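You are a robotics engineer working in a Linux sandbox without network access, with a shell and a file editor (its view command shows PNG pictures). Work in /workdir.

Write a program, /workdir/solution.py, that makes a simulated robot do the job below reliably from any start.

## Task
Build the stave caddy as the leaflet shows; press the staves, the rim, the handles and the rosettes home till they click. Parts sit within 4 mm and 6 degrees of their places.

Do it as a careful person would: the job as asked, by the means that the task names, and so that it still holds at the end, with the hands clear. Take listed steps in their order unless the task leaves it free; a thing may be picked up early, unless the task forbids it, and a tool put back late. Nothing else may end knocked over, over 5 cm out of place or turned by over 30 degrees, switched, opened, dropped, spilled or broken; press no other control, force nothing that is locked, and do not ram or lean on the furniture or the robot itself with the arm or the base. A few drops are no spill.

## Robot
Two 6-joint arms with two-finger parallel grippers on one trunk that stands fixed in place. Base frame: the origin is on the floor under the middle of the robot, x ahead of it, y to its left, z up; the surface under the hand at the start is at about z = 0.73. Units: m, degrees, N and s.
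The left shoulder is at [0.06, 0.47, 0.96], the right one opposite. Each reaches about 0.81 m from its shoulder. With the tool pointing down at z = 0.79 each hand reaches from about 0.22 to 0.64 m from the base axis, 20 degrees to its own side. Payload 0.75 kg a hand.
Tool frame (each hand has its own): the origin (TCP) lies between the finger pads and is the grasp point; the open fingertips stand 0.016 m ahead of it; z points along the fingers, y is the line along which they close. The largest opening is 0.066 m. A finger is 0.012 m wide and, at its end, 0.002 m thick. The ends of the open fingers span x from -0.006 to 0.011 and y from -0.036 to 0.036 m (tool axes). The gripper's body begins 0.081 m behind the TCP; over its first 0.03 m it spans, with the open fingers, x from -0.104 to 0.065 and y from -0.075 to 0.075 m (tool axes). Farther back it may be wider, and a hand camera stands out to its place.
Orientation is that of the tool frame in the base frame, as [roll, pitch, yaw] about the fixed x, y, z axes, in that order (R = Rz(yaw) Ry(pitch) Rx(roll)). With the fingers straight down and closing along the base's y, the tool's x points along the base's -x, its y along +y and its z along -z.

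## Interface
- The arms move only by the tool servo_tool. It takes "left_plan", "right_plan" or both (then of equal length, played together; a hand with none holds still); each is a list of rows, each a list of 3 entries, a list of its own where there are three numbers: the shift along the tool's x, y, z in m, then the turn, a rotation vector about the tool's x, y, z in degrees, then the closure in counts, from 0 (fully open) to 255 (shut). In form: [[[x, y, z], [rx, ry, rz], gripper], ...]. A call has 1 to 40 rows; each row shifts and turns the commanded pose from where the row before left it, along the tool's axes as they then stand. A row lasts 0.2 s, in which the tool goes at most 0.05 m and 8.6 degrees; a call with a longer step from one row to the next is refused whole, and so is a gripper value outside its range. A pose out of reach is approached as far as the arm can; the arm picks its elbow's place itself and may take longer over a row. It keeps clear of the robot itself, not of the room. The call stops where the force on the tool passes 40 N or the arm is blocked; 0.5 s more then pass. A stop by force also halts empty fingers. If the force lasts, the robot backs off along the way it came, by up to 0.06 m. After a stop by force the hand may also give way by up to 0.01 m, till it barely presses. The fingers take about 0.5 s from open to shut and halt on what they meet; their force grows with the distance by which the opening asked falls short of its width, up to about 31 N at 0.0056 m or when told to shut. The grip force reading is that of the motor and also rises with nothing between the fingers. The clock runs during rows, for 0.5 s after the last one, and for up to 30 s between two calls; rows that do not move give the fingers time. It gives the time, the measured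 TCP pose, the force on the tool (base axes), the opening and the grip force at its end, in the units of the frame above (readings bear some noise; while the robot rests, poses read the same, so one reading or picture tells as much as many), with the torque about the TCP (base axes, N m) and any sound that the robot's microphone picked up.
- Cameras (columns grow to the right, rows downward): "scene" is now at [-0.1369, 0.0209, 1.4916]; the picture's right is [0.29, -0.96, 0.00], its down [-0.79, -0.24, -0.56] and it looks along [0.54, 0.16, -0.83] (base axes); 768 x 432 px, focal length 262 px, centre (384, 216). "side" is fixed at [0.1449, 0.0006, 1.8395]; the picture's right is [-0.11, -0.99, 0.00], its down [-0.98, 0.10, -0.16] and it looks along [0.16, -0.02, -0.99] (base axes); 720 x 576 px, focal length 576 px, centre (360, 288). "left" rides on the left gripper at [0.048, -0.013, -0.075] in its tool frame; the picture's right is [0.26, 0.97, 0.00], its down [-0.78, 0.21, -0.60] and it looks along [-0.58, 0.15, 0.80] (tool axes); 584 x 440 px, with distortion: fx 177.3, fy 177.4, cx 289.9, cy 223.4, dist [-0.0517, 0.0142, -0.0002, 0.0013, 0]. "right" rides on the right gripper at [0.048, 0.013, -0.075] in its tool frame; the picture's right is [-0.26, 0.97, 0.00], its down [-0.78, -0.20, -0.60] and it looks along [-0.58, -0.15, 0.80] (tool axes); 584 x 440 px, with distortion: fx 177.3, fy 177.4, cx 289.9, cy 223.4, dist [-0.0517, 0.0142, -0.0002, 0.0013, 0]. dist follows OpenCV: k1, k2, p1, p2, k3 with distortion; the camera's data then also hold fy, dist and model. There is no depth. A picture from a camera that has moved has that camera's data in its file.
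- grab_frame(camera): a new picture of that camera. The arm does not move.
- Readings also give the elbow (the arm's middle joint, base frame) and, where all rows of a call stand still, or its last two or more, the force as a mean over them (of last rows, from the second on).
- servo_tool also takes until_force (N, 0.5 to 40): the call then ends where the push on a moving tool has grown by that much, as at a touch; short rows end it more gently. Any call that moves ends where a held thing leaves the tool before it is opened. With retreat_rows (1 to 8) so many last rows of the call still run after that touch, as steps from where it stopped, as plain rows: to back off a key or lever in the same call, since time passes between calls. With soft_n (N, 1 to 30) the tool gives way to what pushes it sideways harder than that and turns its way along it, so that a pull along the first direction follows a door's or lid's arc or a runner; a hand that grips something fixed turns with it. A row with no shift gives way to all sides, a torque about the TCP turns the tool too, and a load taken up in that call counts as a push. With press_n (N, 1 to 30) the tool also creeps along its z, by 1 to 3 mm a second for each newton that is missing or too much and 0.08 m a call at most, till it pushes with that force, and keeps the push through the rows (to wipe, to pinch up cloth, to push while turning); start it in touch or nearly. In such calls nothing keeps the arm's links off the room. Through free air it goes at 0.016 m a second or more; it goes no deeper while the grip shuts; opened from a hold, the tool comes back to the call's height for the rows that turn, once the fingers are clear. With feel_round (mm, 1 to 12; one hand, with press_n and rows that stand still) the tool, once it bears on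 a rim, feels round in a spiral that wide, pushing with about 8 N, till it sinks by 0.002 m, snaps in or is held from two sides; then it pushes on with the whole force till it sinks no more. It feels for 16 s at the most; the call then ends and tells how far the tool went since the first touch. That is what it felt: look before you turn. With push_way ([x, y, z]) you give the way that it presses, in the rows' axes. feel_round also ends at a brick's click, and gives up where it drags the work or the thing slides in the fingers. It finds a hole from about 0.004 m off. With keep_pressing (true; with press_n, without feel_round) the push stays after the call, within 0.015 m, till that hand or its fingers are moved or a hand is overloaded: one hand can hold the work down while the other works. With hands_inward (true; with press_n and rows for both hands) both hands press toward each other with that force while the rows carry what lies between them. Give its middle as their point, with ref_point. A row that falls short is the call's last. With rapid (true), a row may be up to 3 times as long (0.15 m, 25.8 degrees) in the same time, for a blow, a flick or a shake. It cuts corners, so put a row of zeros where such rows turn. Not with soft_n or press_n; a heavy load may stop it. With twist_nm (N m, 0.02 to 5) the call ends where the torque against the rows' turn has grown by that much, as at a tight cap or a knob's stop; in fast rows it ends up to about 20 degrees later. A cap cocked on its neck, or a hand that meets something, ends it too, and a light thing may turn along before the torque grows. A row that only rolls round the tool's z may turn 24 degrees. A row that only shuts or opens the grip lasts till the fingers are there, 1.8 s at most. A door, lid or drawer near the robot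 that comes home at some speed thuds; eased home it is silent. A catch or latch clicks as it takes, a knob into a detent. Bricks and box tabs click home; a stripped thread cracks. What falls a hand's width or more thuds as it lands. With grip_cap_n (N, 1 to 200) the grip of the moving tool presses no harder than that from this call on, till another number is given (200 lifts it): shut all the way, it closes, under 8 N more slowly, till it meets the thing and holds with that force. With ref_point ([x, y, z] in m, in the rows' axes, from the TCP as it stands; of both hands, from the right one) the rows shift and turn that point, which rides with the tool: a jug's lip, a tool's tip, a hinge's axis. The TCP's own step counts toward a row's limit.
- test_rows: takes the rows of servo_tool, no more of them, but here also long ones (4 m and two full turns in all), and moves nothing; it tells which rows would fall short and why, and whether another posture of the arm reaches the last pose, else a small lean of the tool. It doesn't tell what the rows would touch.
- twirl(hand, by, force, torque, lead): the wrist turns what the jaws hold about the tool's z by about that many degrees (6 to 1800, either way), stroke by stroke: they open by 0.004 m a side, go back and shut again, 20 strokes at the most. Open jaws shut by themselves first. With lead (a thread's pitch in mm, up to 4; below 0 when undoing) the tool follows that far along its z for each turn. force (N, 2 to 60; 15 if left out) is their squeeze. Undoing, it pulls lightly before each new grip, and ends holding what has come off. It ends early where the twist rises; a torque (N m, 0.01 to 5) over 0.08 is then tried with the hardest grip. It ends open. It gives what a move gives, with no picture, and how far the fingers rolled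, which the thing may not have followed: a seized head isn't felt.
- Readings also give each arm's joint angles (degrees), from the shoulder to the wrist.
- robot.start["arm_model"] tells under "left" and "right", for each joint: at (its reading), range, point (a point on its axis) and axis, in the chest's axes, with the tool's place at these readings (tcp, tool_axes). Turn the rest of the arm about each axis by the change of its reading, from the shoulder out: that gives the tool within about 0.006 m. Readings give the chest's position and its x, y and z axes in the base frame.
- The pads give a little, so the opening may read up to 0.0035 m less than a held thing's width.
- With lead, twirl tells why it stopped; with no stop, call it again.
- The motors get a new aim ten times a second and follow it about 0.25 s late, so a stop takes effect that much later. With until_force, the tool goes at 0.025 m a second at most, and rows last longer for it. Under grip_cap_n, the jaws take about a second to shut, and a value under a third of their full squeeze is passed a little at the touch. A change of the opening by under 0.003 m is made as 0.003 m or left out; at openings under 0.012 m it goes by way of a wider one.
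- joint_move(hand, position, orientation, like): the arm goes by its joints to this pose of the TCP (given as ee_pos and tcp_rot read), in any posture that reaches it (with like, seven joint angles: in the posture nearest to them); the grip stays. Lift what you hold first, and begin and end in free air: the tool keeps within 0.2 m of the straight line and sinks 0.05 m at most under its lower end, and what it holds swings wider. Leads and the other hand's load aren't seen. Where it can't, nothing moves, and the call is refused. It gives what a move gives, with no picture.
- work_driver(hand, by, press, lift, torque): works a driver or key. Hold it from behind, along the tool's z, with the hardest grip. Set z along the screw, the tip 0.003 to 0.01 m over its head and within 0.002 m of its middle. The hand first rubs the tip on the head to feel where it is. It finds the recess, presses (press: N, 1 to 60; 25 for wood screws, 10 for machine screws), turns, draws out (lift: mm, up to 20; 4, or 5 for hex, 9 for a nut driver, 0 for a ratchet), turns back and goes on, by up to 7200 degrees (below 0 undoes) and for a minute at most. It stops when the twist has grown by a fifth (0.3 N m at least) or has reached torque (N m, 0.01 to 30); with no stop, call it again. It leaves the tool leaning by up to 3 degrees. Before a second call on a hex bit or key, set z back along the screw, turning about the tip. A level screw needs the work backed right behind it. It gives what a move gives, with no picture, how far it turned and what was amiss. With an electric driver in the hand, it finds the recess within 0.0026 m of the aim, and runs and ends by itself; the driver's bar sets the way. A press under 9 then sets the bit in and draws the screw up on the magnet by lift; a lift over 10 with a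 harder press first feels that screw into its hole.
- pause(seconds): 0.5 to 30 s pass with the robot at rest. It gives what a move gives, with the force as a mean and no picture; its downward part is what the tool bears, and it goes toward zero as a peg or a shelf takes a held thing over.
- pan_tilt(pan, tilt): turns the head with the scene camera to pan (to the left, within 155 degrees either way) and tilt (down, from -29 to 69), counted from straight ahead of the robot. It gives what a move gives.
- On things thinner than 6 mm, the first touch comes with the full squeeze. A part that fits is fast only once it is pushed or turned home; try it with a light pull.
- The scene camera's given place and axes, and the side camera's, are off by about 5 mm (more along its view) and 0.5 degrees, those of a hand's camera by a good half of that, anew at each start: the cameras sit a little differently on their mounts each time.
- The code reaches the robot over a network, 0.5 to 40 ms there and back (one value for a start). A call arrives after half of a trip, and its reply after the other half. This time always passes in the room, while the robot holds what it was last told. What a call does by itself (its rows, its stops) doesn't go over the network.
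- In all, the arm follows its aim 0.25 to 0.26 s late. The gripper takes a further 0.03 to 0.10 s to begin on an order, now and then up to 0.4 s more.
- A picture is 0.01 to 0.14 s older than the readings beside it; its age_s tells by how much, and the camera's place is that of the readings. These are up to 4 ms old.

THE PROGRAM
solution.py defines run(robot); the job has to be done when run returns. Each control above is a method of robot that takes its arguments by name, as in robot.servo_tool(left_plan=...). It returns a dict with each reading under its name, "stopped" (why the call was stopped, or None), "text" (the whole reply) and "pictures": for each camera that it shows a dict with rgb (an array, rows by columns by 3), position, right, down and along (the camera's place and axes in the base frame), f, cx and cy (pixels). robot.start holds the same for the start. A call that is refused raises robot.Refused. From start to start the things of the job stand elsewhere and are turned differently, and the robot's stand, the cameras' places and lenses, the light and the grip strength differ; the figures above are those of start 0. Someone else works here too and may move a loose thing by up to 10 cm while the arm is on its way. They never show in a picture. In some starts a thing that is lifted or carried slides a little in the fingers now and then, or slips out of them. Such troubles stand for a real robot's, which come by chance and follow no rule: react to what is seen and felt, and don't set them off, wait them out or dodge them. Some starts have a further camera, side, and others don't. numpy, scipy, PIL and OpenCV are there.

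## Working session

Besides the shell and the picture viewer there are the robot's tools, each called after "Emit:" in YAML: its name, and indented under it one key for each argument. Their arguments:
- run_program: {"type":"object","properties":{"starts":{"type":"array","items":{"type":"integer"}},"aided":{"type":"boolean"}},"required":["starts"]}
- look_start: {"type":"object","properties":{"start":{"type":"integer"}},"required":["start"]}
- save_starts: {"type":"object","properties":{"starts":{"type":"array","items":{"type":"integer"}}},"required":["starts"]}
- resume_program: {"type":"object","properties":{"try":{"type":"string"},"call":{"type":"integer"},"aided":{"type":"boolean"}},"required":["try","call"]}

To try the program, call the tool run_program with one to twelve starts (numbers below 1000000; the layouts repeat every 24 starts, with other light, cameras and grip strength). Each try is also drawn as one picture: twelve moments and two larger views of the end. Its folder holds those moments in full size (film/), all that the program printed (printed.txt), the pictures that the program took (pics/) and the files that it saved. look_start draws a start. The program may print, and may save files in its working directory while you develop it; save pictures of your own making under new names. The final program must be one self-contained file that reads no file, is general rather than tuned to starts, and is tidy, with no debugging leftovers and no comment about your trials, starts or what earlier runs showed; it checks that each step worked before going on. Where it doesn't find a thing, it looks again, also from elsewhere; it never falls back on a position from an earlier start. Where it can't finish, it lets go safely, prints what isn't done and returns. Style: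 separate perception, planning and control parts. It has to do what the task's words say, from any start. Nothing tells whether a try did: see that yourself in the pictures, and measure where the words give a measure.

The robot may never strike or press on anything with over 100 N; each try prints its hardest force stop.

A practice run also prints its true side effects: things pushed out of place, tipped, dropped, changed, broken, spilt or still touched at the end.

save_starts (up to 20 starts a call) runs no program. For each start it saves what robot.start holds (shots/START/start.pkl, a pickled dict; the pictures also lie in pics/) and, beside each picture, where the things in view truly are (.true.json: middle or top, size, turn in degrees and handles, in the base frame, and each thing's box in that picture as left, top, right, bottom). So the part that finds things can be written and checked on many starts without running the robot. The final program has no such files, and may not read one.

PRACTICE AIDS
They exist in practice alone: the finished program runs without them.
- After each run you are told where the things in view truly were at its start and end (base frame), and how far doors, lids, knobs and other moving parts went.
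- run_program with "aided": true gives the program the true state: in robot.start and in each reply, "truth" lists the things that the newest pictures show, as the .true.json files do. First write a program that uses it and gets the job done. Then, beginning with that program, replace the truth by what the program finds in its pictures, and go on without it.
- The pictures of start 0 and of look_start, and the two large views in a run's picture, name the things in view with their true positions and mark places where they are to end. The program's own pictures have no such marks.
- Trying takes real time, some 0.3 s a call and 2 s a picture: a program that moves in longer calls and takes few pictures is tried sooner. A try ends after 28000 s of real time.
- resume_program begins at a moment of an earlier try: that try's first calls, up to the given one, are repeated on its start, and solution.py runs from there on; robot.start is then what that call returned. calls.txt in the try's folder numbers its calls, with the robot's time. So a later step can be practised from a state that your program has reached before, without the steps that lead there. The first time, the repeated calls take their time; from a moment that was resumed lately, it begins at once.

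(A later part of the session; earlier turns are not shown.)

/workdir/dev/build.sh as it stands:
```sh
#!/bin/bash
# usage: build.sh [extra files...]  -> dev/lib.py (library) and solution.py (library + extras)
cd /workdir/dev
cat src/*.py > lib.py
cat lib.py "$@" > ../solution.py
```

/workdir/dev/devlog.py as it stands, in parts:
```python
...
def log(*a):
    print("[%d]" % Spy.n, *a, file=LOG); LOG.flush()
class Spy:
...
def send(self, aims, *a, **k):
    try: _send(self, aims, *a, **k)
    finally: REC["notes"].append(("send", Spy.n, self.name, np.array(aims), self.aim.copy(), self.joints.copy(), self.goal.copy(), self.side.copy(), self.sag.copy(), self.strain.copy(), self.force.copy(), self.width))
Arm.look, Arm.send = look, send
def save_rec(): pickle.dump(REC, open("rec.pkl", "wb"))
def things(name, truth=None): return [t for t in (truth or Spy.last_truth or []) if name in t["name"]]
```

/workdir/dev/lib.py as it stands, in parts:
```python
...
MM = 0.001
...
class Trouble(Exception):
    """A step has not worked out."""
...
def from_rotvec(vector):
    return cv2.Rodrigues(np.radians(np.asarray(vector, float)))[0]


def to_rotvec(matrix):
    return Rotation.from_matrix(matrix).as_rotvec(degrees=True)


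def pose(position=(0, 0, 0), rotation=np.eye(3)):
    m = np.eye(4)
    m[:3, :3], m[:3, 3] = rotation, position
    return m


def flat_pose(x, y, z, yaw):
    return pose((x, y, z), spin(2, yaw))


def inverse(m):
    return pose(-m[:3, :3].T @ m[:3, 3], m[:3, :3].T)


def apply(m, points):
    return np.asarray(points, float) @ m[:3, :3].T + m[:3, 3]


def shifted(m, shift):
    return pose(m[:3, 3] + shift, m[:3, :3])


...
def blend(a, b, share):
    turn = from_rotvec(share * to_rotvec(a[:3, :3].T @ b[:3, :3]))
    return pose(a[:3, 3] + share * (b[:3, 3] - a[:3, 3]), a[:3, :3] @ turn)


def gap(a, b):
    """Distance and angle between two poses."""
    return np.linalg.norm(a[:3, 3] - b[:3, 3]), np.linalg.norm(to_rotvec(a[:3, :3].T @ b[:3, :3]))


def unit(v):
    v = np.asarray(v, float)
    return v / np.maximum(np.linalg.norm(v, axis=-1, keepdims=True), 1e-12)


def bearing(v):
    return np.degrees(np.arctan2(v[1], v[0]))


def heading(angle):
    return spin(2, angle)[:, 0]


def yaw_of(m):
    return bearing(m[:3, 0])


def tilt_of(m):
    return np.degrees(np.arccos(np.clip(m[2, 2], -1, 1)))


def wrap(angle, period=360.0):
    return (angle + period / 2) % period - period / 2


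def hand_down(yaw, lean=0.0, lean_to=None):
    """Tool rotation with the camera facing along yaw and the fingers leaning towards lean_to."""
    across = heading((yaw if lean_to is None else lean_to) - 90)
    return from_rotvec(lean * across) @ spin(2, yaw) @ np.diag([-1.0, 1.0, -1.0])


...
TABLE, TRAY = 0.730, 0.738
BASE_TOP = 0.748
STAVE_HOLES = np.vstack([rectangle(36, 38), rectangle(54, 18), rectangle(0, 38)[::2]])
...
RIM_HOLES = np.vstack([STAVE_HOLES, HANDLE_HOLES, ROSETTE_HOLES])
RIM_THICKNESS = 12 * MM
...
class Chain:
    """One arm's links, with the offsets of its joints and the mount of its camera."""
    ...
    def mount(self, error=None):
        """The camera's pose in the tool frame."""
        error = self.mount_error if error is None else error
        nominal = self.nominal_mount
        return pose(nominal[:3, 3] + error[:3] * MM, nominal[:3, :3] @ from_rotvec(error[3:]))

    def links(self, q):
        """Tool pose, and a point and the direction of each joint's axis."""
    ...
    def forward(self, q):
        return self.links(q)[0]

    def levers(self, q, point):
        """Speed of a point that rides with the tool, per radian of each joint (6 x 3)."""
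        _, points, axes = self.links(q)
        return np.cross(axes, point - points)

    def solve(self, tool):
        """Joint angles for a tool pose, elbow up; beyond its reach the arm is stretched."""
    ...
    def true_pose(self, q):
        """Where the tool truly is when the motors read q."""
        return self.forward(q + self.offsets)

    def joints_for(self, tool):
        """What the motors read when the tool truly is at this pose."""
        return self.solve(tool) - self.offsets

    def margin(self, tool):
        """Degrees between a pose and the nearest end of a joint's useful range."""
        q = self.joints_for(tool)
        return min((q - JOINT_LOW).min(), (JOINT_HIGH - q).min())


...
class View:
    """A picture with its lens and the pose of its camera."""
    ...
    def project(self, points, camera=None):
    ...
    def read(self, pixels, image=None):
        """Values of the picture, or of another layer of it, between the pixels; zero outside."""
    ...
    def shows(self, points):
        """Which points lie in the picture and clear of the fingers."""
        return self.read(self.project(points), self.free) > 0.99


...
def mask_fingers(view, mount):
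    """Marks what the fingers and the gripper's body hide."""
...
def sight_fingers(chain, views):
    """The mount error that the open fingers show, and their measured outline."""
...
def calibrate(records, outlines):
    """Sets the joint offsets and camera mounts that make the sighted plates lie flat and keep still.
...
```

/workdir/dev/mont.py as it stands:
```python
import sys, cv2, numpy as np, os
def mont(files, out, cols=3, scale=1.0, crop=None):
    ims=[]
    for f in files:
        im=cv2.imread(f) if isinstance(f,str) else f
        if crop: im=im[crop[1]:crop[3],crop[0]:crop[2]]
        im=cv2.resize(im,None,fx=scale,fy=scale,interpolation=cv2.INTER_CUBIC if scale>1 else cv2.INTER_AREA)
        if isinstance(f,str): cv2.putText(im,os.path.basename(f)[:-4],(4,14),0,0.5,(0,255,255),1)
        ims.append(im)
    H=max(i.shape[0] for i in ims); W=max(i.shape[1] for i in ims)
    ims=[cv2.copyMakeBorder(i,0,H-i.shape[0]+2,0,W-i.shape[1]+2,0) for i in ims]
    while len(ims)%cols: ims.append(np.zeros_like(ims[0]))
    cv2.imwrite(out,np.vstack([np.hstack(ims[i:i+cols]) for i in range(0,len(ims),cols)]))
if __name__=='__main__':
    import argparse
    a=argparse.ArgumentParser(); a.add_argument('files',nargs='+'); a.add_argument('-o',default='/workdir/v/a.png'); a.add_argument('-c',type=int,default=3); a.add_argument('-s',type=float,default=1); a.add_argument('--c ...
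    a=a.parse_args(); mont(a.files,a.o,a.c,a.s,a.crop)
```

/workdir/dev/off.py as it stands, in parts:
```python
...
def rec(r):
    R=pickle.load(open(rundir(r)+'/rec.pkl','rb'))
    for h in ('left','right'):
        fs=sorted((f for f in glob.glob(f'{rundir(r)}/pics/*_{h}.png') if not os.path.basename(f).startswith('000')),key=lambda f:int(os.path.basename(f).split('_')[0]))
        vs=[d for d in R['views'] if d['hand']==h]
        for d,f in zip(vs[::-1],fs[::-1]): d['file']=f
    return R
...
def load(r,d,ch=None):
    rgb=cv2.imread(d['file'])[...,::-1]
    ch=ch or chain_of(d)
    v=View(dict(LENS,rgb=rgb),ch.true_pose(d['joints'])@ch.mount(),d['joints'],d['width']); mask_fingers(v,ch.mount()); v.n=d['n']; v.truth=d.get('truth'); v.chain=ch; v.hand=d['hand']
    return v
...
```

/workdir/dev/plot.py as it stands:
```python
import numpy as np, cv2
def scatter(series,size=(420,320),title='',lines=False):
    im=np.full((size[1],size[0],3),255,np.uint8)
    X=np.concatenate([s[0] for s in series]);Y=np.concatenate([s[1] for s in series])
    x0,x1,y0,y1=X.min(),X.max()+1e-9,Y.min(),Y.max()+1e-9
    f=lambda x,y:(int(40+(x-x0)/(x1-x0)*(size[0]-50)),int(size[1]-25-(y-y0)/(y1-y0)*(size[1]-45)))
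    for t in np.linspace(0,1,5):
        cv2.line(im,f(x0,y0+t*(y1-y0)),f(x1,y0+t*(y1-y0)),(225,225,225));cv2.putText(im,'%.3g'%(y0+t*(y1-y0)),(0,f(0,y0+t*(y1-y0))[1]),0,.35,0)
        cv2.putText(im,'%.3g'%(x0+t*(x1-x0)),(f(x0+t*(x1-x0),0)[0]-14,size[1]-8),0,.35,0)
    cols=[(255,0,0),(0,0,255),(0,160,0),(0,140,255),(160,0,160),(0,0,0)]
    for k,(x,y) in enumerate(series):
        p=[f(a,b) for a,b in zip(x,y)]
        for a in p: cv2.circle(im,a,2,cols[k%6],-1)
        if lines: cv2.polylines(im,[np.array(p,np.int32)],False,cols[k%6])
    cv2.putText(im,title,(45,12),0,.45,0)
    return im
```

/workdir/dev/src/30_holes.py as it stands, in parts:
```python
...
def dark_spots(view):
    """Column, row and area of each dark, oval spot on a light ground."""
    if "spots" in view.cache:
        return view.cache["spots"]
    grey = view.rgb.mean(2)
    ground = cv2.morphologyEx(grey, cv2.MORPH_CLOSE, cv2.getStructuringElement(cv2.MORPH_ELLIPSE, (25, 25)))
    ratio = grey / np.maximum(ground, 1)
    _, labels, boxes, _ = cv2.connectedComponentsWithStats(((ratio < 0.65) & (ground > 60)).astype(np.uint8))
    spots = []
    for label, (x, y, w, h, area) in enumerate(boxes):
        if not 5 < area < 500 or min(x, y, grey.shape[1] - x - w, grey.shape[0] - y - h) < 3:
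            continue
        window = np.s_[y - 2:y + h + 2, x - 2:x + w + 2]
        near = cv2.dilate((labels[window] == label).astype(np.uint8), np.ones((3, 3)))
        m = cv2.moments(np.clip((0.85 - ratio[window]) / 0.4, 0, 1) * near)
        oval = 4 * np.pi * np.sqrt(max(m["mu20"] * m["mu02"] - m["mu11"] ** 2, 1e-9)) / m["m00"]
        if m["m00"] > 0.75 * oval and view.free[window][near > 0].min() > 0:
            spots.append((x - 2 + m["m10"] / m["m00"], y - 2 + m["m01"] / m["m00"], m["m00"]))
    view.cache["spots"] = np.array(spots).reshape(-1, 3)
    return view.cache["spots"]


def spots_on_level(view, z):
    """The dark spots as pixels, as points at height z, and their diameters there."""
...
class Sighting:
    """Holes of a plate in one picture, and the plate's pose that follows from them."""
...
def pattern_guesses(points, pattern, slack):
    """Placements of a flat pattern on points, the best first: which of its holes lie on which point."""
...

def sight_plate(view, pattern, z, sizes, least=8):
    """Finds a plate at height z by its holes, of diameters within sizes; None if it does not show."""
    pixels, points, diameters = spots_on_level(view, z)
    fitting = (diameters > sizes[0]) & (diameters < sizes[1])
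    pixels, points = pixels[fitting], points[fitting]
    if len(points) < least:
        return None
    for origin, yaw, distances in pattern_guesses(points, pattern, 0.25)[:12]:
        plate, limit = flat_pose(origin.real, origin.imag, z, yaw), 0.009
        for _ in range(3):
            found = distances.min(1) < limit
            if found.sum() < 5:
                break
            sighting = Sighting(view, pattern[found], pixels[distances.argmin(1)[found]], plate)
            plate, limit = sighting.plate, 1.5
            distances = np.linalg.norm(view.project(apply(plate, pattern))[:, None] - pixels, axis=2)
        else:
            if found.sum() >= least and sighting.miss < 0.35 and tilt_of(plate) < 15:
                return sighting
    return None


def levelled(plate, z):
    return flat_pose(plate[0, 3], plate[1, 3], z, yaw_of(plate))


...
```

```bash
cd /workdir/dev; cat > src/50_control.py <<'E'

# ======================================================================================
# Control
# ======================================================================================

STIFFNESS = np.array([43.0, 265.0, 227.0, 10.4, 37.0, 10.4])
# How far each joint's aim lies beyond the joint while it turns down (first row) or up;
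# for the shoulder, per metre of reach.
TRAILS = np.array([[-0.27, -4.0, -0.8, -0.15, -0.3, -0.25], [0.27, -1.1, 0.0, 0.15, -0.05, 0.25]])
OPEN = 66 * MM


class Arm:
    """Drives one arm to true poses, allowing for the sag and the friction of its soft joints."""

    def __init__(self, robot, name):
        self.robot, self.name, self.chain = robot, name, Chain(name)
        self.closure = 0
        self.take(robot.start)
        self.aim, self.goal = self.joints.copy(), self.joints.copy()
        self.trails, self.trail = TRAILS.copy(), np.zeros(6)
        self.run_up = np.zeros(6)

    def take(self, reply):
        rotation = Rotation.from_euler("xyz", reply[self.name + "_tcp_rot"], degrees=True).as_matrix()
        self.joints = self.chain.solve(pose(reply[self.name + "_ee_pos"], rotation))
        self.width = reply[self.name + "_width"]
        self.force = np.array(reply[self.name + "_wrist_force"], float)
        self.reply = reply

    @property
    def tool(self):
        return self.chain.true_pose(self.joints)

    @property
    def target(self):
        return self.chain.true_pose(self.goal)

    def loading(self, q):
        """Scale of each joint's trail: the shoulder's grows with the reach."""
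        wrist = self.chain.links(q)[1][4]
        return np.array([1, np.linalg.norm((wrist - self.chain.shoulder)[:2]), 1, 1, 1, 1])

    def jump(self, tool):
        """Goes to a pose by the joints, after which the robot's aim is known exactly."""
        q = self.chain.joints_for(tool)
        aim = self.chain.forward(q)
        angles = Rotation.from_matrix(aim[:3, :3]).as_euler("xyz", degrees=True)
        self.take(self.robot.joint_move(hand=self.name, position=aim[:3, 3].tolist(), orientation=angles.tolist(),
                                        like=np.insert(q, 2, 0.0).tolist()))
        self.aim, self.goal, self.trail = q, self.joints.copy(), q - self.joints

    def send(self, aims, rest=2, **options):
        """Plays these joint aims as rows and waits for some rows more."""
        rows, last = [], self.chain.forward(self.aim)
        for aim in aims:
            start, end = last, self.chain.forward(aim)
            distance, angle = gap(start, end)
            parts = int(max(distance / 0.048, angle / 8.3)) + 1
            for k in range(parts):
                step = inverse(last) @ blend(start, end, (k + 1) / parts)
                rows.append([step[:3, 3].tolist(), to_rotvec(step[:3, :3]).tolist(), self.closure])
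                last = last @ step
            self.aim = np.array(aim)
        rows += [[[0, 0, 0], [0, 0, 0], self.closure]] * rest
        for first in range(0, len(rows), 40):
            self.take(self.robot.servo_tool(**{self.name + "_plan": rows[first:first + 40]}, **options))
            if self.reply["stopped"]:
                self.aim, self.goal = self.joints + self.trail, self.joints.copy()
                raise Trouble("the %s arm was stopped: %s" % (self.name, self.reply["stopped"]))

    def aims_along(self, waypoints, stride):
        """Joint aims for straight lines through the waypoints, each ahead of its joint by the trail."""
        aims, start = [], self.target
        self.run_up = np.zeros(6)
        for end in waypoints:
            distance, angle = gap(start, end)
            count = int(max(distance / stride, angle / 7.5)) + 1
            for k in range(count):
                q = self.chain.joints_for(blend(start, end, (k + 1) / count))
                step = q - self.goal
                self.run_up = np.where(step * self.run_up > 0, self.run_up + step, step)
                wanted = np.where(step > 0, self.trails[1], self.trails[0]) * self.loading(q)
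                self.trail = self.trail + (wanted - self.trail) * np.clip(np.abs(self.run_up) / 0.05 - 0.5, 0, 1)
                self.goal = q
                aims.append(q + self.trail)
            start = end
        return aims

    def move(self, *waypoints, stride=0.04, rest=2, free=True):
        """Moves through the waypoints; in free air, learns the trails from where it has got to."""
        self.send(self.aims_along(waypoints, stride), rest)
        if free:
            self.goal, self.trail = self.joints.copy(), self.aim - self.joints
            surprise = np.clip(self.trail / self.loading(self.goal) - self.trails, -1, 1)
            self.trails += 0.5 * surprise * [self.run_up < -0.07, self.run_up > 0.07]

    def settle(self, tool, point=(0, 0, 0), within=0.7 * MM, tries=5):
        """Moves until a point of the tool is where this pose puts it."""
        for _ in range(tries):
            distance = np.linalg.norm(apply(self.tool, point) - apply(tool, point))
            if distance < within and gap(self.tool, tool)[1] < 0.7:
                break
            self.move(tool, stride=0.01)

    def grip(self, width, **options):
        self.closure = int(round(np.clip(255 * (1 - width / OPEN), 0, 255)))
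        self.send([], rest=4, **options)

    def strain(self, q, point, force):
        """By how much the aims must lie beyond the joints to push with this force at a point."""
        return np.degrees(self.chain.levers(q + self.chain.offsets, point) @ force / STIFFNESS)

    def press(self, tool, point, force, rows=3):
        """Holds a pose and pushes with this force (base axes) at a point of the tool."""
        aim = self.aims_along([tool], 1.0)[-1] + self.strain(self.goal, apply(tool, point), force)
        self.send(np.linspace(self.aim, aim, rows + 1)[1:], rest=1)

    def look(self):
        picture = self.robot.grab_frame(camera=self.name)["pictures"][self.name]
        view = View(picture, self.tool @ self.chain.mount(), self.joints.copy(), self.width)
        mask_fingers(view, self.chain.mount())
        return view
E
python3 - <<'E'
s=open('src/30_holes.py').read()
s=s.replace('''    ratio = grey / np.maximum(ground, 1)
''','''    ratio = view.cache["ratio"] = grey / np.maximum(ground, 1)
''')
a=s.index('def sight_plate'); b=s.index('def levelled')
s=s[:a]+'''def sight_plates(view, z, least=8):
    """The plates at about height z that show their stave holes, by kind: "base" and "rim"."""
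    pixels, points, diameters = spots_on_level(view, z)
    fitting = (diameters > 6.5 * MM) & (diameters < 14 * MM)
    pixels, points = pixels[fitting], points[fitting]
    plates = {}
    if len(points) < least:
        return plates
    for origin, yaw, distances in pattern_guesses(points, STAVE_HOLES, 0.25)[:60]:
        plate, limit = flat_pose(origin.real, origin.imag, z, yaw), 0.009
        if any(np.linalg.norm((s.plate - plate)[:2, 3]) < 0.07 for s in plates.values()):
            continue
        for _ in range(3):
            found = distances.min(1) < limit
            if found.sum() < 5:
                break
            sighting = Sighting(view, STAVE_HOLES[found], pixels[distances.argmin(1)[found]], plate)
            plate, limit = sighting.plate, 1.5
            distances = np.linalg.norm(view.project(apply(plate, STAVE_HOLES))[:, None] - pixels, axis=2)
        else:
            if found.sum() >= least and sighting.miss < 0.35 and tilt_of(plate) < 15:
                small_holes = apply(plate, RIM_HOLES[10:])
                dark = view.read(view.project(small_holes), view.cache["ratio"])[view.shows(small_holes)] < 0.75
                plates.setdefault("rim" if dark.sum() > 0.6 * len(dark) else "base", sighting)
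    return plates


'''+s[b:]
open('src/30_holes.py','w').write(s)
s=open('devlog.py').read()
s=s.replace("self.side.copy(), self.sag.copy(), self.strain.copy()","self.trail.copy(), self.trails.copy(), None")
s+='''
def checkpoint(job, tag):
    log("checkpoint", tag)
    class P(pickle.Pickler):
        def persistent_id(self, o): return "robot" if isinstance(o, Spy) else None
        def reducer_override(self, o):
            if isinstance(o, View): return (View.__new__, (View,), {k: (None if k in ("rgb", "free") else {} if k == "cache" else v) for k, v in o.__dict__.items()})
            return NotImplemented
    import sys, types
    m = sys.modules.setdefault(__name__, types.ModuleType(__name__)); m.__dict__.update({k: v for k, v in globals().items() if isinstance(v, type)})
    with open("ck_%d.pkl" % Spy.n, "wb") as f: P(f).dump(job)
def restore(robot, path):
    class U(pickle.Unpickler):
        def persistent_load(self, i): return robot
        def find_class(self, m, n): return globals()[n] if n in globals() and isinstance(globals()[n], type) and not m.startswith(("numpy", "scipy")) else super().find_class(m, n)
    Spy.n = int(path.split("_")[-1][:-4])
    return U(open(path, "rb")).load()
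'''
open('devlog.py','w').write(s)
E
cat > src/60_plan.py <<'E'

# ======================================================================================
# Planning
# ======================================================================================

SAFE_HEIGHT = 0.875


def viewpoint(chain, target, distance, turn=0.0, lean=0.0, side=0.0, floor=SAFE_HEIGHT):
    """A tool pose from which the camera has the target in its clear view; None if there is none."""
    out = bearing(target - chain.shoulder)
    for back, extra in itertools.product((0, 0.03, 0.06, 0.1), range(0, 60, 4)):
        rotation = from_rotvec(side * heading(out)) @ hand_down(out + turn, lean + extra, out)
        eye = target - (distance + back) * rotation @ unit([-0.1, 0, 1])
        tool = pose(eye - rotation @ chain.mount()[:3, 3], rotation)
        if tool[2, 3] > floor and eye[0] > 0.2 and chain.margin(tool) > 3:
            return tool
    return None
E
cat > src/70_job.py <<'E'

# ======================================================================================
# The job
# ======================================================================================

# Distance, turn, lean and side lean of the views in which an arm learns its offsets.
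LEARNING_VIEWS = [(0.22, 0, 0, 0), (0.21, -45, 10, 0), (0.21, 0, 10, -22), (0.21, 45, 10, 0), (0.21, 0, 10, 22),
                  (0.24, 0, 35, 0), (0.28, 20, 0, 0)]
PLATE_HEIGHTS = {"base": BASE_TOP, "rim": TRAY + RIM_THICKNESS}


class Job:
    def __init__(self, robot):
        self.left, self.right = Arm(robot, "left"), Arm(robot, "right")
        self.records, self.outlines = [], {}
        self.places = {}

    def home(self, arm):
        return pose((0.33, -0.36 * arm.chain.side, 1.0), hand_down(20 * arm.chain.side))

    def look_at(self, arm, target, *how, **more):
        """Pictures the target; None if the arm cannot get such a view."""
        tool = viewpoint(arm.chain, np.asarray(target, float), *how, **more)
        if tool is None:
            return None
        arm.move(tool)
        return arm.look()

    def sweep(self, arm, spots):
        """Overviews of these spots of the table, one after the other."""
        for (x, y), turn in zip(spots, itertools.cycle((0, -30, 25))):
            view = self.look_at(arm, (x, y, TRAY), 0.3, turn)
            if view is not None:
                yield view

    def learn(self, arm, name, spots, views):
        """Finds a plate and pictures it from several sides, for the arm's calibration."""
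        z, taken = PLATE_HEIGHTS[name], []
        for view in self.sweep(arm, spots):
            taken.append(view)
            sighting = sight_plates(view, z).get(name)
            if sighting:
                break
        else:
            raise Trouble("the %s is not to be seen" % name)
        self.records.append((arm.chain, name, z, sighting))
        for how in views:
            view = self.look_at(arm, sighting.plate[:3, 3], *how)
            if view is not None:
                taken.append(view)
                found = sight_plates(view, z).get(name)
                if found:
                    sighting = found
                    self.records.append((arm.chain, name, z, found))
        if arm.chain not in self.outlines:
            arm.chain.mount_error, self.outlines[arm.chain] = sight_fingers(arm.chain, taken)
        plates = calibrate(self.records, self.outlines)
        for (_, kind, height, _), plate in zip(self.records, plates):
            self.places[kind] = levelled(plate, height)
        return plates

    def get_ready(self):
        for arm in (self.left, self.right):
            arm.jump(self.home(arm))
        middle = [(0.44, 0.0), (0.32, 0.0), (0.55, 0.0), (0.44, 0.12), (0.44, -0.12)]
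        self.learn(self.right, "base", middle, LEARNING_VIEWS)
        right = [(0.33, -0.22), (0.25, -0.25), (0.43, -0.25), (0.33, -0.35), (0.33, -0.1)]
        self.learn(self.right, "rim", right, LEARNING_VIEWS[:4])
        self.right.move(self.home(self.right))
        return self.learn(self.left, "base", [self.places["base"][:2, 3]] + middle, LEARNING_VIEWS)
E
cat > e3.py <<'E'

def run(robot):
    robot = Spy(robot)
    try:
        job = Job(robot); P = job.get_ready()
        for (c, n, z, s), p in zip(job.records, P): log(c.side, n, len(s.holes), p[:3, 3] * 1000, round(wrap(yaw_of(p), 180), 2), round(tilt_of(p), 2))
        log("truth", things("base", robot.start["truth"]))
        for a in (job.left, job.right): log(a.chain.offsets, a.chain.mount_error)
        checkpoint(job, "ready")
        a = job.left
        for v in job.sweep(a, [(0.42, 0.28), (0.33, 0.33), (0.5, 0.33)]): pass
        for t in things("band", robot.start["truth"]):
            job.look_at(a, t["centre"], 0.22)
        a.move(job.home(a))
        a = job.right
        for v in job.sweep(a, [(0.42, -0.3), (0.33, -0.38), (0.53, -0.3)]): pass
        S = np.mean([t["centre"] for t in things("stave", robot.start["truth"])], 0)
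        for t in (-25, 25): job.look_at(a, S, 0.24, t, 15)
        job.look_at(a, things("pad", robot.start["truth"])[0]["centre"], 0.2)
        rng = np.random.default_rng(0)
        for i in range(5):
            T = pose(job.places["base"][:3, 3] * [0, 1, 0] + [0.33, 0, 0.9] + rng.uniform(-.04, .04, 3) * [1, 1, .1], hand_down(55, 15))
            a.move(T); e = [gap(a.tool, T)[0]]
            for k in range(4): a.move(T); e.append(gap(a.tool, T)[0])
            T = shifted(T, [0, 0, -0.008]); a.move(T, stride=0.004)
            log("settle", np.array(e) * 1000, "down", (a.tool - T)[:3, 3] * 1000)
        log(a.trails)
    except Exception:
        log(traceback.format_exc()); print(traceback.format_exc()[-400:])
    finally:
        save_rec()
E
./build.sh devlog.py e3.py
```

```text
(no output)
```

Emit:
run_program:
  starts: [0,1,9,17,23,4]
  aided: true

```text
start 0: the program ran to its end; ended at 124 s after 100 calls; force stops 0; side effects: none; picture: runs/008_start0/film.png
truly, at the start (base frame, m): drilled caddy base middle [0.343, 0.019, 0.739], turned -5.0 degrees; lining pad middle [0.28, -0.36, 0.745], turned -90.0 degrees; plaited band middle [0.466, 0.233, 0.747], turned -86.0 degrees; plaited band middle [0.296, 0.382, 0.747], turned -86.0 degrees; plaited band middle [0.456, 0.393, 0.747], turned -86.0 degrees; plaited band middle [0.307, 0.223, 0.747], turned -86.0 degrees; wooden stave middle [0.475, -0.175, 0.786], turned -90.0 degrees; wooden stave middle [0.475, -0.225, 0.786], turned -90.0 degrees; wooden stave middle [0.475, -0.275, 0.786], turned -90.0 degrees; wooden stave middle [0.475, -0.325, 0.786], turned -90.0 degrees; wooden stave middle [0.475, -0.375, 0.786], turned -90.0 degrees; wooden stave middle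 [0.52, -0.175, 0.786], turned -90.0 degrees; wooden stave middle [0.52, -0.225, 0.786], turned -90.0 degrees; wooden stave middle [0.52, -0.275, 0.786], turned -90.0 degrees; wooden stave middle [0.52, -0.325, 0.786], turned -90.0 degrees; wooden stave middle [0.52, -0.375, 0.786], turned -90.0 degrees
truly, at the end (base frame, m): drilled caddy base middle [0.343, 0.019, 0.739], turned -5.0 degrees; lining pad middle [0.28, -0.36, 0.745], turned -90.0 degrees; plaited band middle [0.466, 0.233, 0.747], turned -86.0 degrees; plaited band middle [0.296, 0.382, 0.747], turned -86.0 degrees; plaited band middle [0.456, 0.393, 0.747], turned -86.0 degrees; plaited band middle [0.307, 0.223, 0.747], turned -86.0 degrees; wooden stave middle [0.475, -0.175, 0.786], turned -90.0 degrees; wooden stave middle [0.475, -0.225, 0.786], turned -90.0 degrees; wooden stave middle [0.475, -0.275, 0.786], turned -90.0 degrees; wooden stave middle [0.475, -0.325, 0.786], turned -90.0 degrees; wooden stave middle [0.475, -0.375, 0.786], turned -90.0 degrees; wooden stave middle [0.52, -0.175, 0.786], turned -90.0 degrees; wooden stave middle [0.52, -0.225, 0.786], turned -90.0 degrees; wooden stave middle [0.52, -0.275, 0.786], turned -90.0 degrees; wooden stave middle [0.52, -0.325, 0.786], turned -90.0 degrees; wooden stave middle [0.52, -0.375, 0.786], turned -90.0 degrees

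start 1: the program ran to its end; ended at 117 s after 96 calls; force stops 0; side effects: none; picture: runs/008_start1/film.png
truly, at the start (base frame, m): drilled caddy base middle [0.292, 0.07, 0.739], turned -88.0 degrees; lining pad middle [0.211, -0.334, 0.745], turned -157.0 degrees; plaited band middle [0.438, 0.236, 0.747], turned 107.0 degrees; plaited band middle [0.24, 0.413, 0.747], turned 176.0 degrees; plaited band middle [0.42, 0.445, 0.747], turned -90.0 degrees; plaited band middle [0.28, 0.247, 0.747], turned -116.0 degrees; wooden stave middle [0.425, -0.125, 0.786], turned -90.0 degrees; wooden stave middle [0.425, -0.175, 0.786], turned -90.0 degrees; wooden stave middle [0.425, -0.225, 0.786], turned -90.0 degrees; wooden stave middle [0.425, -0.275, 0.786], turned -90.0 degrees; wooden stave middle [0.425, -0.325, 0.786], turned -90.0 degrees; wooden stave middle [0.47, -0.125, 0.786], turned -90.0 degrees; wooden stave middle [0.47, -0.175, 0.786], turned -90.0 degrees; wooden stave middle [0.47, -0.225, 0.786], turned -90.0 degrees; wooden stave middle [0.47, -0.275, 0.786], turned -90.0 degrees; wooden stave middle [0.47, -0.325, 0.786], turned -90.0 degrees
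truly, at the end (base frame, m): drilled caddy base middle [0.292, 0.07, 0.739], turned -88.0 degrees; lining pad middle [0.211, -0.334, 0.745], turned -157.0 degrees; plaited band middle [0.438, 0.236, 0.747], turned 107.0 degrees; plaited band middle [0.24, 0.413, 0.747], turned 176.0 degrees; plaited band middle [0.42, 0.445, 0.747], turned -90.0 degrees; plaited band middle [0.28, 0.247, 0.747], turned -116.0 degrees; wooden stave middle [0.425, -0.125, 0.786], turned -90.0 degrees; wooden stave middle [0.425, -0.175, 0.786], turned -90.0 degrees; wooden stave middle [0.425, -0.225, 0.786], turned -90.0 degrees; wooden stave middle [0.425, -0.275, 0.786], turned -90.0 degrees; wooden stave middle [0.425, -0.325, 0.786], turned -90.0 degrees; wooden stave middle [0.47, -0.125, 0.786], turned -90.0 degrees; wooden stave middle [0.47, -0.175, 0.786], turned -90.0 degrees; wooden stave middle [0.47, -0.225, 0.786], turned -90.0 degrees; wooden stave middle [0.47, -0.275, 0.786], turned -90.0 degrees; wooden stave middle [0.47, -0.325, 0.786], turned -90.0 degrees

start 9: the program ran to its end; ended at 121 s after 102 calls; force stops 0; side effects: none; picture: runs/008_start9/film.png
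truly, at the start (base frame, m): drilled caddy base middle [0.533, -0.029, 0.739], turned 114.0 degrees; lining pad middle [0.444, -0.457, 0.745], turned -168.0 degrees; plaited band middle [0.595, 0.216, 0.747], turned -89.0 degrees; plaited band middle [0.46, 0.34, 0.747], turned 3.0 degrees; plaited band middle [0.613, 0.394, 0.747], turned -177.0 degrees; plaited band middle [0.451, 0.201, 0.747], turned 87.0 degrees; wooden stave middle [0.625, -0.225, 0.786], turned -90.0 degrees; wooden stave middle [0.625, -0.275, 0.786], turned -90.0 degrees; wooden stave middle [0.625, -0.325, 0.786], turned -90.0 degrees; wooden stave middle [0.625, -0.375, 0.786], turned -90.0 degrees; wooden stave middle [0.625, -0.425, 0.786], turned -90.0 degrees; wooden stave middle [0.67, -0.225, 0.786], turned -90.0 degrees; wooden stave middle [0.67, -0.275, 0.786], turned -90.0 degrees; wooden stave middle [0.67, -0.325, 0.786], turned -90.0 degrees; wooden stave middle [0.67, -0.375, 0.786], turned -90.0 degrees; wooden stave middle [0.67, -0.425, 0.786], turned -90.0 degrees
truly, at the end (base frame, m): drilled caddy base middle [0.533, -0.029, 0.739], turned 114.0 degrees; lining pad middle [0.444, -0.457, 0.745], turned -168.0 degrees; plaited band middle [0.595, 0.216, 0.747], turned -89.0 degrees; plaited band middle [0.46, 0.34, 0.747], turned 3.0 degrees; plaited band middle [0.613, 0.394, 0.747], turned -177.0 degrees; plaited band middle [0.451, 0.201, 0.747], turned 87.0 degrees; wooden stave middle [0.625, -0.225, 0.786], turned -90.0 degrees; wooden stave middle [0.625, -0.275, 0.786], turned -90.0 degrees; wooden stave middle [0.625, -0.325, 0.786], turned -90.0 degrees; wooden stave middle [0.625, -0.375, 0.786], turned -90.0 degrees; wooden stave middle [0.625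, -0.425, 0.786], turned -90.0 degrees; wooden stave middle [0.67, -0.225, 0.786], turned -90.0 degrees; wooden stave middle [0.67, -0.275, 0.786], turned -90.0 degrees; wooden stave middle [0.67, -0.325, 0.786], turned -90.0 degrees; wooden stave middle [0.67, -0.375, 0.786], turned -90.0 degrees; wooden stave middle [0.67, -0.425, 0.786], turned -90.0 degrees

start 17: the program ran to its end; ended at 127 s after 102 calls; force stops 0; side effects: none; picture: runs/008_start17/film.png
truly, at the start (base frame, m): drilled caddy base middle [0.363, -0.095, 0.739], turned 104.0 degrees; lining pad middle [0.232, -0.461, 0.745], turned -91.0 degrees; plaited band middle [0.45, 0.1, 0.747], turned 98.0 degrees; plaited band middle [0.237, 0.321, 0.747], turned -88.0 degrees; plaited band middle [0.42, 0.31, 0.747], turned -89.0 degrees; plaited band middle [0.234, 0.138, 0.747], turned -129.0 degrees; wooden stave middle [0.431, -0.281, 0.786], turned -91.0 degrees; wooden stave middle [0.43, -0.331, 0.786], turned -91.0 degrees; wooden stave middle [0.429, -0.381, 0.786], turned -91.0 degrees; wooden stave middle [0.428, -0.431, 0.786], turned -91.0 degrees; wooden stave middle [0.427, -0.481, 0.786], turned -91.0 degrees; wooden stave middle [0.476, -0.282, 0.786], turned -91.0 degrees; wooden stave middle [0.475, -0.332, 0.786], turned -91.0 degrees; wooden stave middle [0.474, -0.382, 0.786], turned -91.0 degrees; wooden stave middle [0.473, -0.432, 0.786], turned -91.0 degrees; wooden stave middle [0.472, -0.482, 0.786], turned -91.0 degrees
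truly, at the end (base frame, m): drilled caddy base middle [0.363, -0.095, 0.739], turned 104.0 degrees; lining pad middle [0.232, -0.461, 0.745], turned -91.0 degrees; plaited band middle [0.45, 0.1, 0.747], turned 98.0 degrees; plaited band middle [0.237, 0.321, 0.747], turned -88.0 degrees; plaited band middle [0.42, 0.31, 0.747], turned -89.0 degrees; plaited band middle [0.234, 0.138, 0.747], turned -129.0 degrees; wooden stave middle [0.431, -0.281, 0.786], turned -91.0 degrees; wooden stave middle [0.43, -0.331, 0.786], turned -91.0 degrees; wooden stave middle [0.429, -0.381, 0.786], turned -91.0 degrees; wooden stave middle [0.428, -0.431, 0.786], turned -91.0 degrees; wooden stave middle [0.427, -0.481, 0.786], turned -91.0 degrees; wooden stave middle [0.476, -0.282, 0.786], turned -91.0 degrees; wooden stave middle [0.475, -0.332, 0.786], turned -91.0 degrees; wooden stave middle [0.474, -0.382, 0.786], turned -91.0 degrees; wooden stave middle [0.473, -0.432, 0.786], turned -91.0 degrees; wooden stave middle [0.472, -0.482, 0.786], turned -91.0 degrees

start 23: the program ran to its end; ended at 125 s after 102 calls; force stops 0; side effects: none; picture: runs/008_start23/film.png
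truly, at the start (base frame, m): drilled caddy base middle [0.563, -0.001, 0.739], turned 15.0 degrees; lining pad middle [0.449, -0.475, 0.745], turned 132.0 degrees; plaited band middle [0.594, 0.187, 0.747], turned -3.0 degrees; plaited band middle [0.41, 0.345, 0.747], turned -90.0 degrees; plaited band middle [0.641, 0.336, 0.747], turned -2.0 degrees; plaited band middle [0.41, 0.185, 0.747], turned -90.0 degrees; wooden stave middle [0.555, -0.234, 0.786], turned -82.0 degrees; wooden stave middle [0.562, -0.284, 0.786], turned -82.0 degrees; wooden stave middle [0.569, -0.333, 0.786], turned -82.0 degrees; wooden stave middle [0.575, -0.383, 0.786], turned -82.0 degrees; wooden stave middle [0.582, -0.433, 0.786], turned -82.0 degrees; wooden stave middle [0.6, -0.228, 0.786], turned -82.0 degrees; wooden stave middle [0.606, -0.278, 0.786], turned -82.0 degrees; wooden stave middle [0.613, -0.327, 0.786], turned -82.0 degrees; wooden stave middle [0.62, -0.377, 0.786], turned -82.0 degrees; wooden stave middle [0.626, -0.427, 0.786], turned -82.0 degrees
truly, at the end (base frame, m): drilled caddy base middle [0.563, -0.001, 0.739], turned 15.0 degrees; lining pad middle [0.449, -0.475, 0.745], turned 132.0 degrees; plaited band middle [0.594, 0.187, 0.747], turned -3.0 degrees; plaited band middle [0.41, 0.345, 0.747], turned -90.0 degrees; plaited band middle [0.641, 0.336, 0.747], turned -2.0 degrees; plaited band middle [0.41, 0.185, 0.747], turned -90.0 degrees; wooden stave middle [0.555, -0.234, 0.786], turned -82.0 degrees; wooden stave middle [0.562, -0.284, 0.786], turned -82.0 degrees; wooden stave middle [0.569, -0.333, 0.786], turned -82.0 degrees; wooden stave middle [0.575, -0.383, 0.786], turned -82.0 degrees; wooden stave middle [0.582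, -0.433, 0.786], turned -82.0 degrees; wooden stave middle [0.6, -0.228, 0.786], turned -82.0 degrees; wooden stave middle [0.606, -0.278, 0.786], turned -82.0 degrees; wooden stave middle [0.613, -0.327, 0.786], turned -82.0 degrees; wooden stave middle [0.62, -0.377, 0.786], turned -82.0 degrees; wooden stave middle [0.626, -0.427, 0.786], turned -82.0 degrees

start 4: the program ran to its end; ended at 121 s after 102 calls; force stops 0; side effects: none; picture: runs/008_start4/film.png
truly, at the start (base frame, m): drilled caddy base middle [0.461, 0.054, 0.739], turned -151.0 degrees; lining pad middle [0.393, -0.372, 0.745], turned 45.0 degrees; plaited band middle [0.577, 0.27, 0.747], turned 144.0 degrees; plaited band middle [0.413, 0.43, 0.747], turned 171.0 degrees; plaited band middle [0.57, 0.445, 0.747], turned -90.0 degrees; plaited band middle [0.376, 0.266, 0.747], turned 41.0 degrees; wooden stave middle [0.558, -0.146, 0.786], turned -90.0 degrees; wooden stave middle [0.559, -0.196, 0.786], turned -90.0 degrees; wooden stave middle [0.559, -0.246, 0.786], turned -90.0 degrees; wooden stave middle [0.559, -0.296, 0.786], turned -90.0 degrees; wooden stave middle [0.559, -0.346, 0.786], turned -90.0 degrees; wooden stave middle [0.603, -0.145, 0.786], turned -90.0 degrees; wooden stave middle [0.604, -0.195, 0.786], turned -90.0 degrees; wooden stave middle [0.604, -0.245, 0.786], turned -90.0 degrees; wooden stave middle [0.604, -0.295, 0.786], turned -90.0 degrees; wooden stave middle [0.604, -0.345, 0.786], turned -90.0 degrees
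truly, at the end (base frame, m): drilled caddy base middle [0.461, 0.054, 0.739], turned -151.0 degrees; lining pad middle [0.393, -0.372, 0.745], turned 45.0 degrees; plaited band middle [0.577, 0.27, 0.747], turned 144.0 degrees; plaited band middle [0.413, 0.43, 0.747], turned 171.0 degrees; plaited band middle [0.57, 0.445, 0.747], turned -90.0 degrees; plaited band middle [0.376, 0.266, 0.747], turned 41.0 degrees; wooden stave middle [0.558, -0.146, 0.786], turned -90.0 degrees; wooden stave middle [0.559, -0.196, 0.786], turned -90.0 degrees; wooden stave middle [0.559, -0.246, 0.786], turned -90.0 degrees; wooden stave middle [0.559, -0.296, 0.786], turned -90.0 degrees; wooden stave middle [0.559, -0.346, 0.786], turned -90.0 degrees; wooden stave middle [0.603, -0.145, 0.786], turned -90.0 degrees; wooden stave middle [0.604, -0.195, 0.786], turned -90.0 degrees; wooden stave middle [0.604, -0.245, 0.786], turned -90.0 degrees; wooden stave middle [0.604, -0.295, 0.786], turned -90.0 degrees; wooden stave middle [0.604, -0.345, 0.786], turned -90.0 degrees
```

```bash
cd /workdir/runs; for s in 0 1 9 17 23 4; do echo == $s; grep -v checkpoint 008_start$s/log.txt | cut -c1-130 | awk '/ base /{b=$0;nb++;next} / rim /{nr++;next} {if(b){print nb,nr,b;b=""}; print}' | head -12; done | cut -c1-150; tail -2 008_start0/log.txt
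```

```text
== 0
16 4 [43] -1.0 base 10 [344.79  24.43 747.42] -3.39 0.89
[43] truth [{'name': 'drilled caddy base', 'centre': [0.343, 0.019, 0.739], 'size': [0.136, 0.104, 0.018], 'yaw': -5.0, 'tilt': 0,
[43] [-2.27 -0.26  0.3   2.46  3.48 -1.47] [ 2.13 -1.37 -5.98 -0.13 -0.    0.09]
[43] [-1.05 -0.34 -0.34  4.65 -0.49  3.06] [ 0.37 -0.3  -5.68 -0.21  0.12 -0.08]
[76] settle [2.01 1.09 0.78 2.48 1.1 ] down [ 0.62 -0.75  0.92]
[82] settle [2.98 2.17 2.06 0.93 0.94] down [ 0.3  -1.02 -1.87]
[88] settle [2.96 1.57 1.37 0.99 1.96] down [ 0.17 -0.12  2.9 ]
[94] settle [2.03 1.52 1.71 0.97 1.21] down [-0.52 -0.87 -0.2 ]
[100] settle [0.71 0.82 1.34 0.32 0.89] down [1.03 0.15 1.87]
[100] [[-0.16 -4.18 -0.41 -0.2  -0.62 -0.35]
 [ 0.16 -1.53  0.26  0.11 -0.45  0.54]]
== 1
14 4 [41] -1.0 base 10 [301.5   69.64 748.01] -87.0 0.42
[41] truth [{'name': 'drilled caddy base', 'centre': [0.292, 0.07, 0.739], 'size': [0.136, 0.104, 0.018], 'yaw': -88.0, 'tilt': 0,
[41] [-1.83 -0.36 -0.55  4.1  -0.57  2.36] [ 4.47 -0.72 -4.63  0.27 -0.    0.46]
[41] [ 1.56 -0.97  0.39 -3.42 -2.36  6.34] [-0.07 -4.06  5.39  0.1   0.94 -0.85]
[72] settle [4.29 1.68 1.5  2.28 1.79] down [ 0.44 -1.11 -1.24]
[78] settle [2.76 2.53 3.04 0.98 0.87] down [ 0.41 -1.44 -3.57]
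[84] settle [3.7  1.5  1.35 1.55 2.3 ] down [-0.68  1.08  0.53]
[90] settle [5.07 2.79 2.22 1.17 2.8 ] down [-1.57 -1.79  0.64]
[96] settle [3.78 0.89 5.75 9.87 2.07] down [-0.86 -0.9  -7.71]
[96] [[-0.19 -3.7  -2.09  0.01 -0.06 -0.18]
 [ 0.22 -0.12 -0.26  0.09  0.53  0.24]]
== 9
16 5 [45] -1.0 base 10 [538.   -28.74 747.82] -66.11 0.26
[45] truth [{'name': 'drilled caddy base', 'centre': [0.533, -0.029, 0.739], 'size': [0.136, 0.104, 0.018], 'yaw': 114.0, 'tilt': 
[45] [ 0.1   0.25 -0.49 -0.49 -0.72 -2.19] [-3.81 -2.07  2.98  0.18 -0.17  0.3 ]
[45] [ 0.54  0.18 -0.33 -1.4  -1.11  2.98] [ 0.8  -2.17  1.37  0.32  0.22  0.19]
[78] settle [1.57 0.97 0.79 1.24 0.82] down [ 0.19 -0.64  0.04]
[84] settle [1.67 0.95 0.77 1.79 3.56] down [ 0.07  0.13 -1.42]
[90] settle [2.95 2.49 1.02 1.01 0.58] down [-1.04  0.74 -0.5 ]
[96] settle [3.17 0.75 0.92 3.27 1.41] down [0.44 1.62 1.19]
[102] settle [1.39 1.33 0.92 0.68 0.83] down [0.09 0.01 0.16]
[102] [[-0.16 -3.81 -1.07  0.08 -0.05 -0.28]
 [ 0.31 -0.94 -0.29  0.09  0.23  0.31]]
== 17
16 3 [45] -1.0 base 10 [362.7  -97.69 747.99] -76.02 0.15
[45] truth [{'name': 'drilled caddy base', 'centre': [0.363, -0.095, 0.739], 'size': [0.136, 0.104, 0.018], 'yaw': 104.0, 'tilt': 
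[45] [-0.73 -0.27  0.29  2.37 -0.13  0.17] [ 1.09  0.17 -4.8   0.08  0.08  0.16]
[45] [ 1.7   0.19 -0.36 -4.85  0.12 -5.47] [-3.63  2.35  3.25  0.11 -0.13 -0.06]
[78] settle [1.67 1.13 1.38 0.88 0.45] down [-0.81 -0.41 -0.24]
[84] settle [1.94 0.98 2.4  1.63 1.57] down [ 1.13 -0.27  0.12]
[90] settle [1.53 1.   1.22 1.2  1.27] down [-0.97  0.76  0.21]
[96] settle [1.45 0.93 0.99 0.46 1.75] down [-0.38  0.94  0.27]
[102] settle [1.09 1.16 1.   0.81 0.8 ] down [-0.32  0.14 -0.54]
[102] [[-0.1  -4.35 -0.78 -0.34 -0.29  0.02]
 [ 0.45 -1.2   0.08 -0.06 -0.13  0.35]]
== 23
16 5 [45] -1.0 base 10 [561.76  -2.87 747.88] 14.55 0.32
[45] truth [{'name': 'drilled caddy base', 'centre': [0.563, -0.001, 0.739], 'size': [0.136, 0.104, 0.018], 'yaw': 15.0, 'tilt': 0
[45] [ 1.36  0.1  -0.11 -2.92 -0.55  0.64] [ 1.44  0.6  -1.41 -0.03 -0.04 -0.07]
[45] [-1.92 -0.07  0.01  4.06  1.37 -2.47] [-4.83 -0.62  3.38 -0.3  -0.3  -0.11]
[78] settle [3.62 0.56 0.68 1.15 1.78] down [ 0.19  0.2  -0.43]
[84] settle [3.29 1.99 0.97 0.39 1.51] down [ 0.71 -1.6  -0.28]
[90] settle [4.69 3.22 1.71 0.89 2.97] down [-0.45 -0.22 -0.65]
[96] settle [2.53 4.56 3.79 2.26 1.57] down [ 1.02 -2.28 -1.99]
[102] settle [3.27 0.72 0.61 0.56 0.53] down [ 0.38  1.16 -1.5 ]
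[102] [[-0.13 -3.62 -1.04  0.05 -0.2  -0.12]
 [ 0.38 -0.61 -0.3   0.12 -0.3   0.18]]
== 4
16 5 [45] -1.0 base 10 [459.23  55.75 747.85] 28.88 0.07
[45] truth [{'name': 'drilled caddy base', 'centre': [0.461, 0.054, 0.739], 'size': [0.136, 0.104, 0.018], 'yaw': -151.0, 'tilt': 
[45] [ 0.21  0.09 -0.19 -1.07  1.25  1.92] [ 1.51 -0.43 -1.42  0.12  0.21  0.18]
[45] [ 0.23  0.05 -0.03 -0.07 -0.13 -0.34] [ 0.43  1.37 -3.67 -0.15 -0.1  -0.22]
[78] settle [5.87 1.61 2.   1.44 1.84] down [ 1.4  -0.04 -0.75]
[84] settle [4.87 0.85 2.   0.18 1.43] down [0.51 0.72 1.07]
[90] settle [4.02 3.92 1.93 1.82 1.7 ] down [-0.43  0.26 -0.1 ]
[96] settle [1.86 2.22 6.3  3.97 2.76] down [0.67 2.23 2.22]
[102] settle [2.37 1.57 0.34 0.54 1.32] down [-1.34 -0.39 -0.45]
[102] [[-0.22 -4.11 -0.57 -0.17 -0.28 -0.39]
 [ 0.24 -1.39 -0.11  0.15  0.06  0.02]]
[100] [[-0.16 -4.18 -0.41 -0.2  -0.62 -0.35]
 [ 0.16 -1.53  0.26  0.11 -0.45  0.54]]
```

```bash
cd /workdir/dev; cat > an9.py <<'E'
from off import *
from plot import *
R=rec('007_start0'); ch=Chain('right')
N=R['notes'][1:]
A=np.array([n[4] for n in N]);Q=np.array([n[5] for n in N]);D=A-Q
dA=np.diff(A,axis=0,prepend=A[:1]);dQ=np.diff(Q,axis=0,prepend=Q[:1])
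res=np.full_like(D,np.nan); ims=[]
for j in range(6):
    k=np.abs(dQ[:,j])>0.22; k[:46]=False
    X=np.c_[np.ones(len(A)),np.sign(dQ[:,j])]; c=np.linalg.lstsq(X[k],D[k,j],rcond=None)[0]; res[k,j]=(D[:,j]-X@c)[k]
    X2=np.c_[X,dA]; c2=np.linalg.lstsq(X2[k],D[k,j],rcond=None)[0]
    print(j,k.sum(),c,np.nanstd(res[:,j]).round(3),c2,(D[:,j]-X2@c2)[k].std().round(3),'ac',np.nanmean(res[1:,j]*res[:-1,j])/np.nanvar(res[:,j]))
    ims.append(scatter([(Q[k&(dQ[:,j]>0),j],res[k&(dQ[:,j]>0),j]),(Q[k&(dQ[:,j]<0),j],res[k&(dQ[:,j]<0),j])],title=f'res{j} vs q'))
print(np.array([[np.nanmean(res[:,i]*res[:,j])/np.nanstd(res[:,i])/np.nanstd(res[:,j]) for j in range(6)] for i in range(6)]))
mont(ims,'/workdir/v/a.png',3)
E
python3 an9.py
```

```text
0 82 [0.03 0.23] 0.1 [ 0.03  0.28 -0.06 -0.    0.01 -0.02 -0.01 -0.  ] 0.097 ac 0.4561234033951444
1 72 [-1.39  0.73] 0.127 [-1.39  0.65  0.    0.06  0.01 -0.   -0.01  0.  ] 0.12 ac 0.1510356956877324
2 106 [-0.5   0.26] 0.27 [-0.5   0.12  0.   -0.02  0.15  0.02 -0.11 -0.04] 0.246 ac 0.20900240960258162
3 101 [0.05 0.03] 0.155 [ 0.05 -0.08  0.02  0.    0.02  0.18 -0.01 -0.01] 0.144 ac 0.16882404648185032
4 127 [-0.11 -0.02] 0.231 [-0.11 -0.16 -0.01  0.02  0.03 -0.01  0.35  0.01] 0.194 ac 0.048215493406028924
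5 71 [0.02 0.16] 0.239 [ 0.06 -0.01 -0.04  0.   -0.01 -0.01 -0.05  0.29] 0.191 ac -0.024081023598112244
[[ 1.    0.05 -0.04 -0.64  0.    0.88]
 [ 0.05  1.   -0.68  0.03  0.48 -0.11]
 [-0.04 -0.68  1.   -0.12 -0.87  0.17]
 [-0.64  0.03 -0.12  1.    0.04 -0.91]
 [ 0.    0.48 -0.87  0.04  1.    0.03]
 [ 0.88 -0.11  0.17 -0.91  0.03  1.  ]]
```

```bash
cd /workdir/dev; cat > e4.py <<'E'

def run(robot):
    robot = Spy(robot)
    rng = np.random.default_rng(1)
    a = Arm(robot, "left"); a.jump(pose([0.3, 0.4, 1.0], hand_down(-20)))
    a = Arm(robot, "right"); T = pose([0.33, -0.05, 0.9], hand_down(55, 12)); a.jump(T)
    def rows(R, **kw):
        a.take(robot.servo_tool(right_plan=[[list(map(float, r)), [0, 0, 0], 0] for r in R], **kw)); return (inverse(T) @ a.tool)[:3, 3] * 1000
    Z = [0, 0, 0]
    rows([Z] * 10)
    log("tiny\n", np.array([rows([rng.normal(0, 1e-5, 3), Z, Z]) for i in range(14)]).T)
    log("small\n", np.array([rows([np.array([0, 2e-4, 0]), Z, Z]) for i in range(30)]).T)
    d = np.array([0.01, 0.02, 0.01])
    log("AB1\n", np.array([rows([-d, Z, Z, d, Z, Z]) for i in range(14)]).T)
    log("AB5\n", np.array([rows([-d, Z] + [d / 8] * 8 + [Z, Z]) for i in range(14)]).T)
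    log("ABrest\n", np.array([rows([-d, Z, Z, d] + [Z] * 12) for i in range(14)]).T)
    log("ABnorest\n", np.array([rows([-d, Z, Z, d]) for i in range(14)]).T)
    out = []
    for i in range(14): rows([-d, Z]); out.append(rows([d, Z, Z]))
    log("ABsplit\n", np.array(out).T)
    log("ABuntil\n", np.array([rows([-d, Z, Z, d, Z, Z], until_force=30) for i in range(14)]).T)
    print(open("log.txt").read())
E
./build.sh devlog.py e4.py
```

```text
(no output)
```

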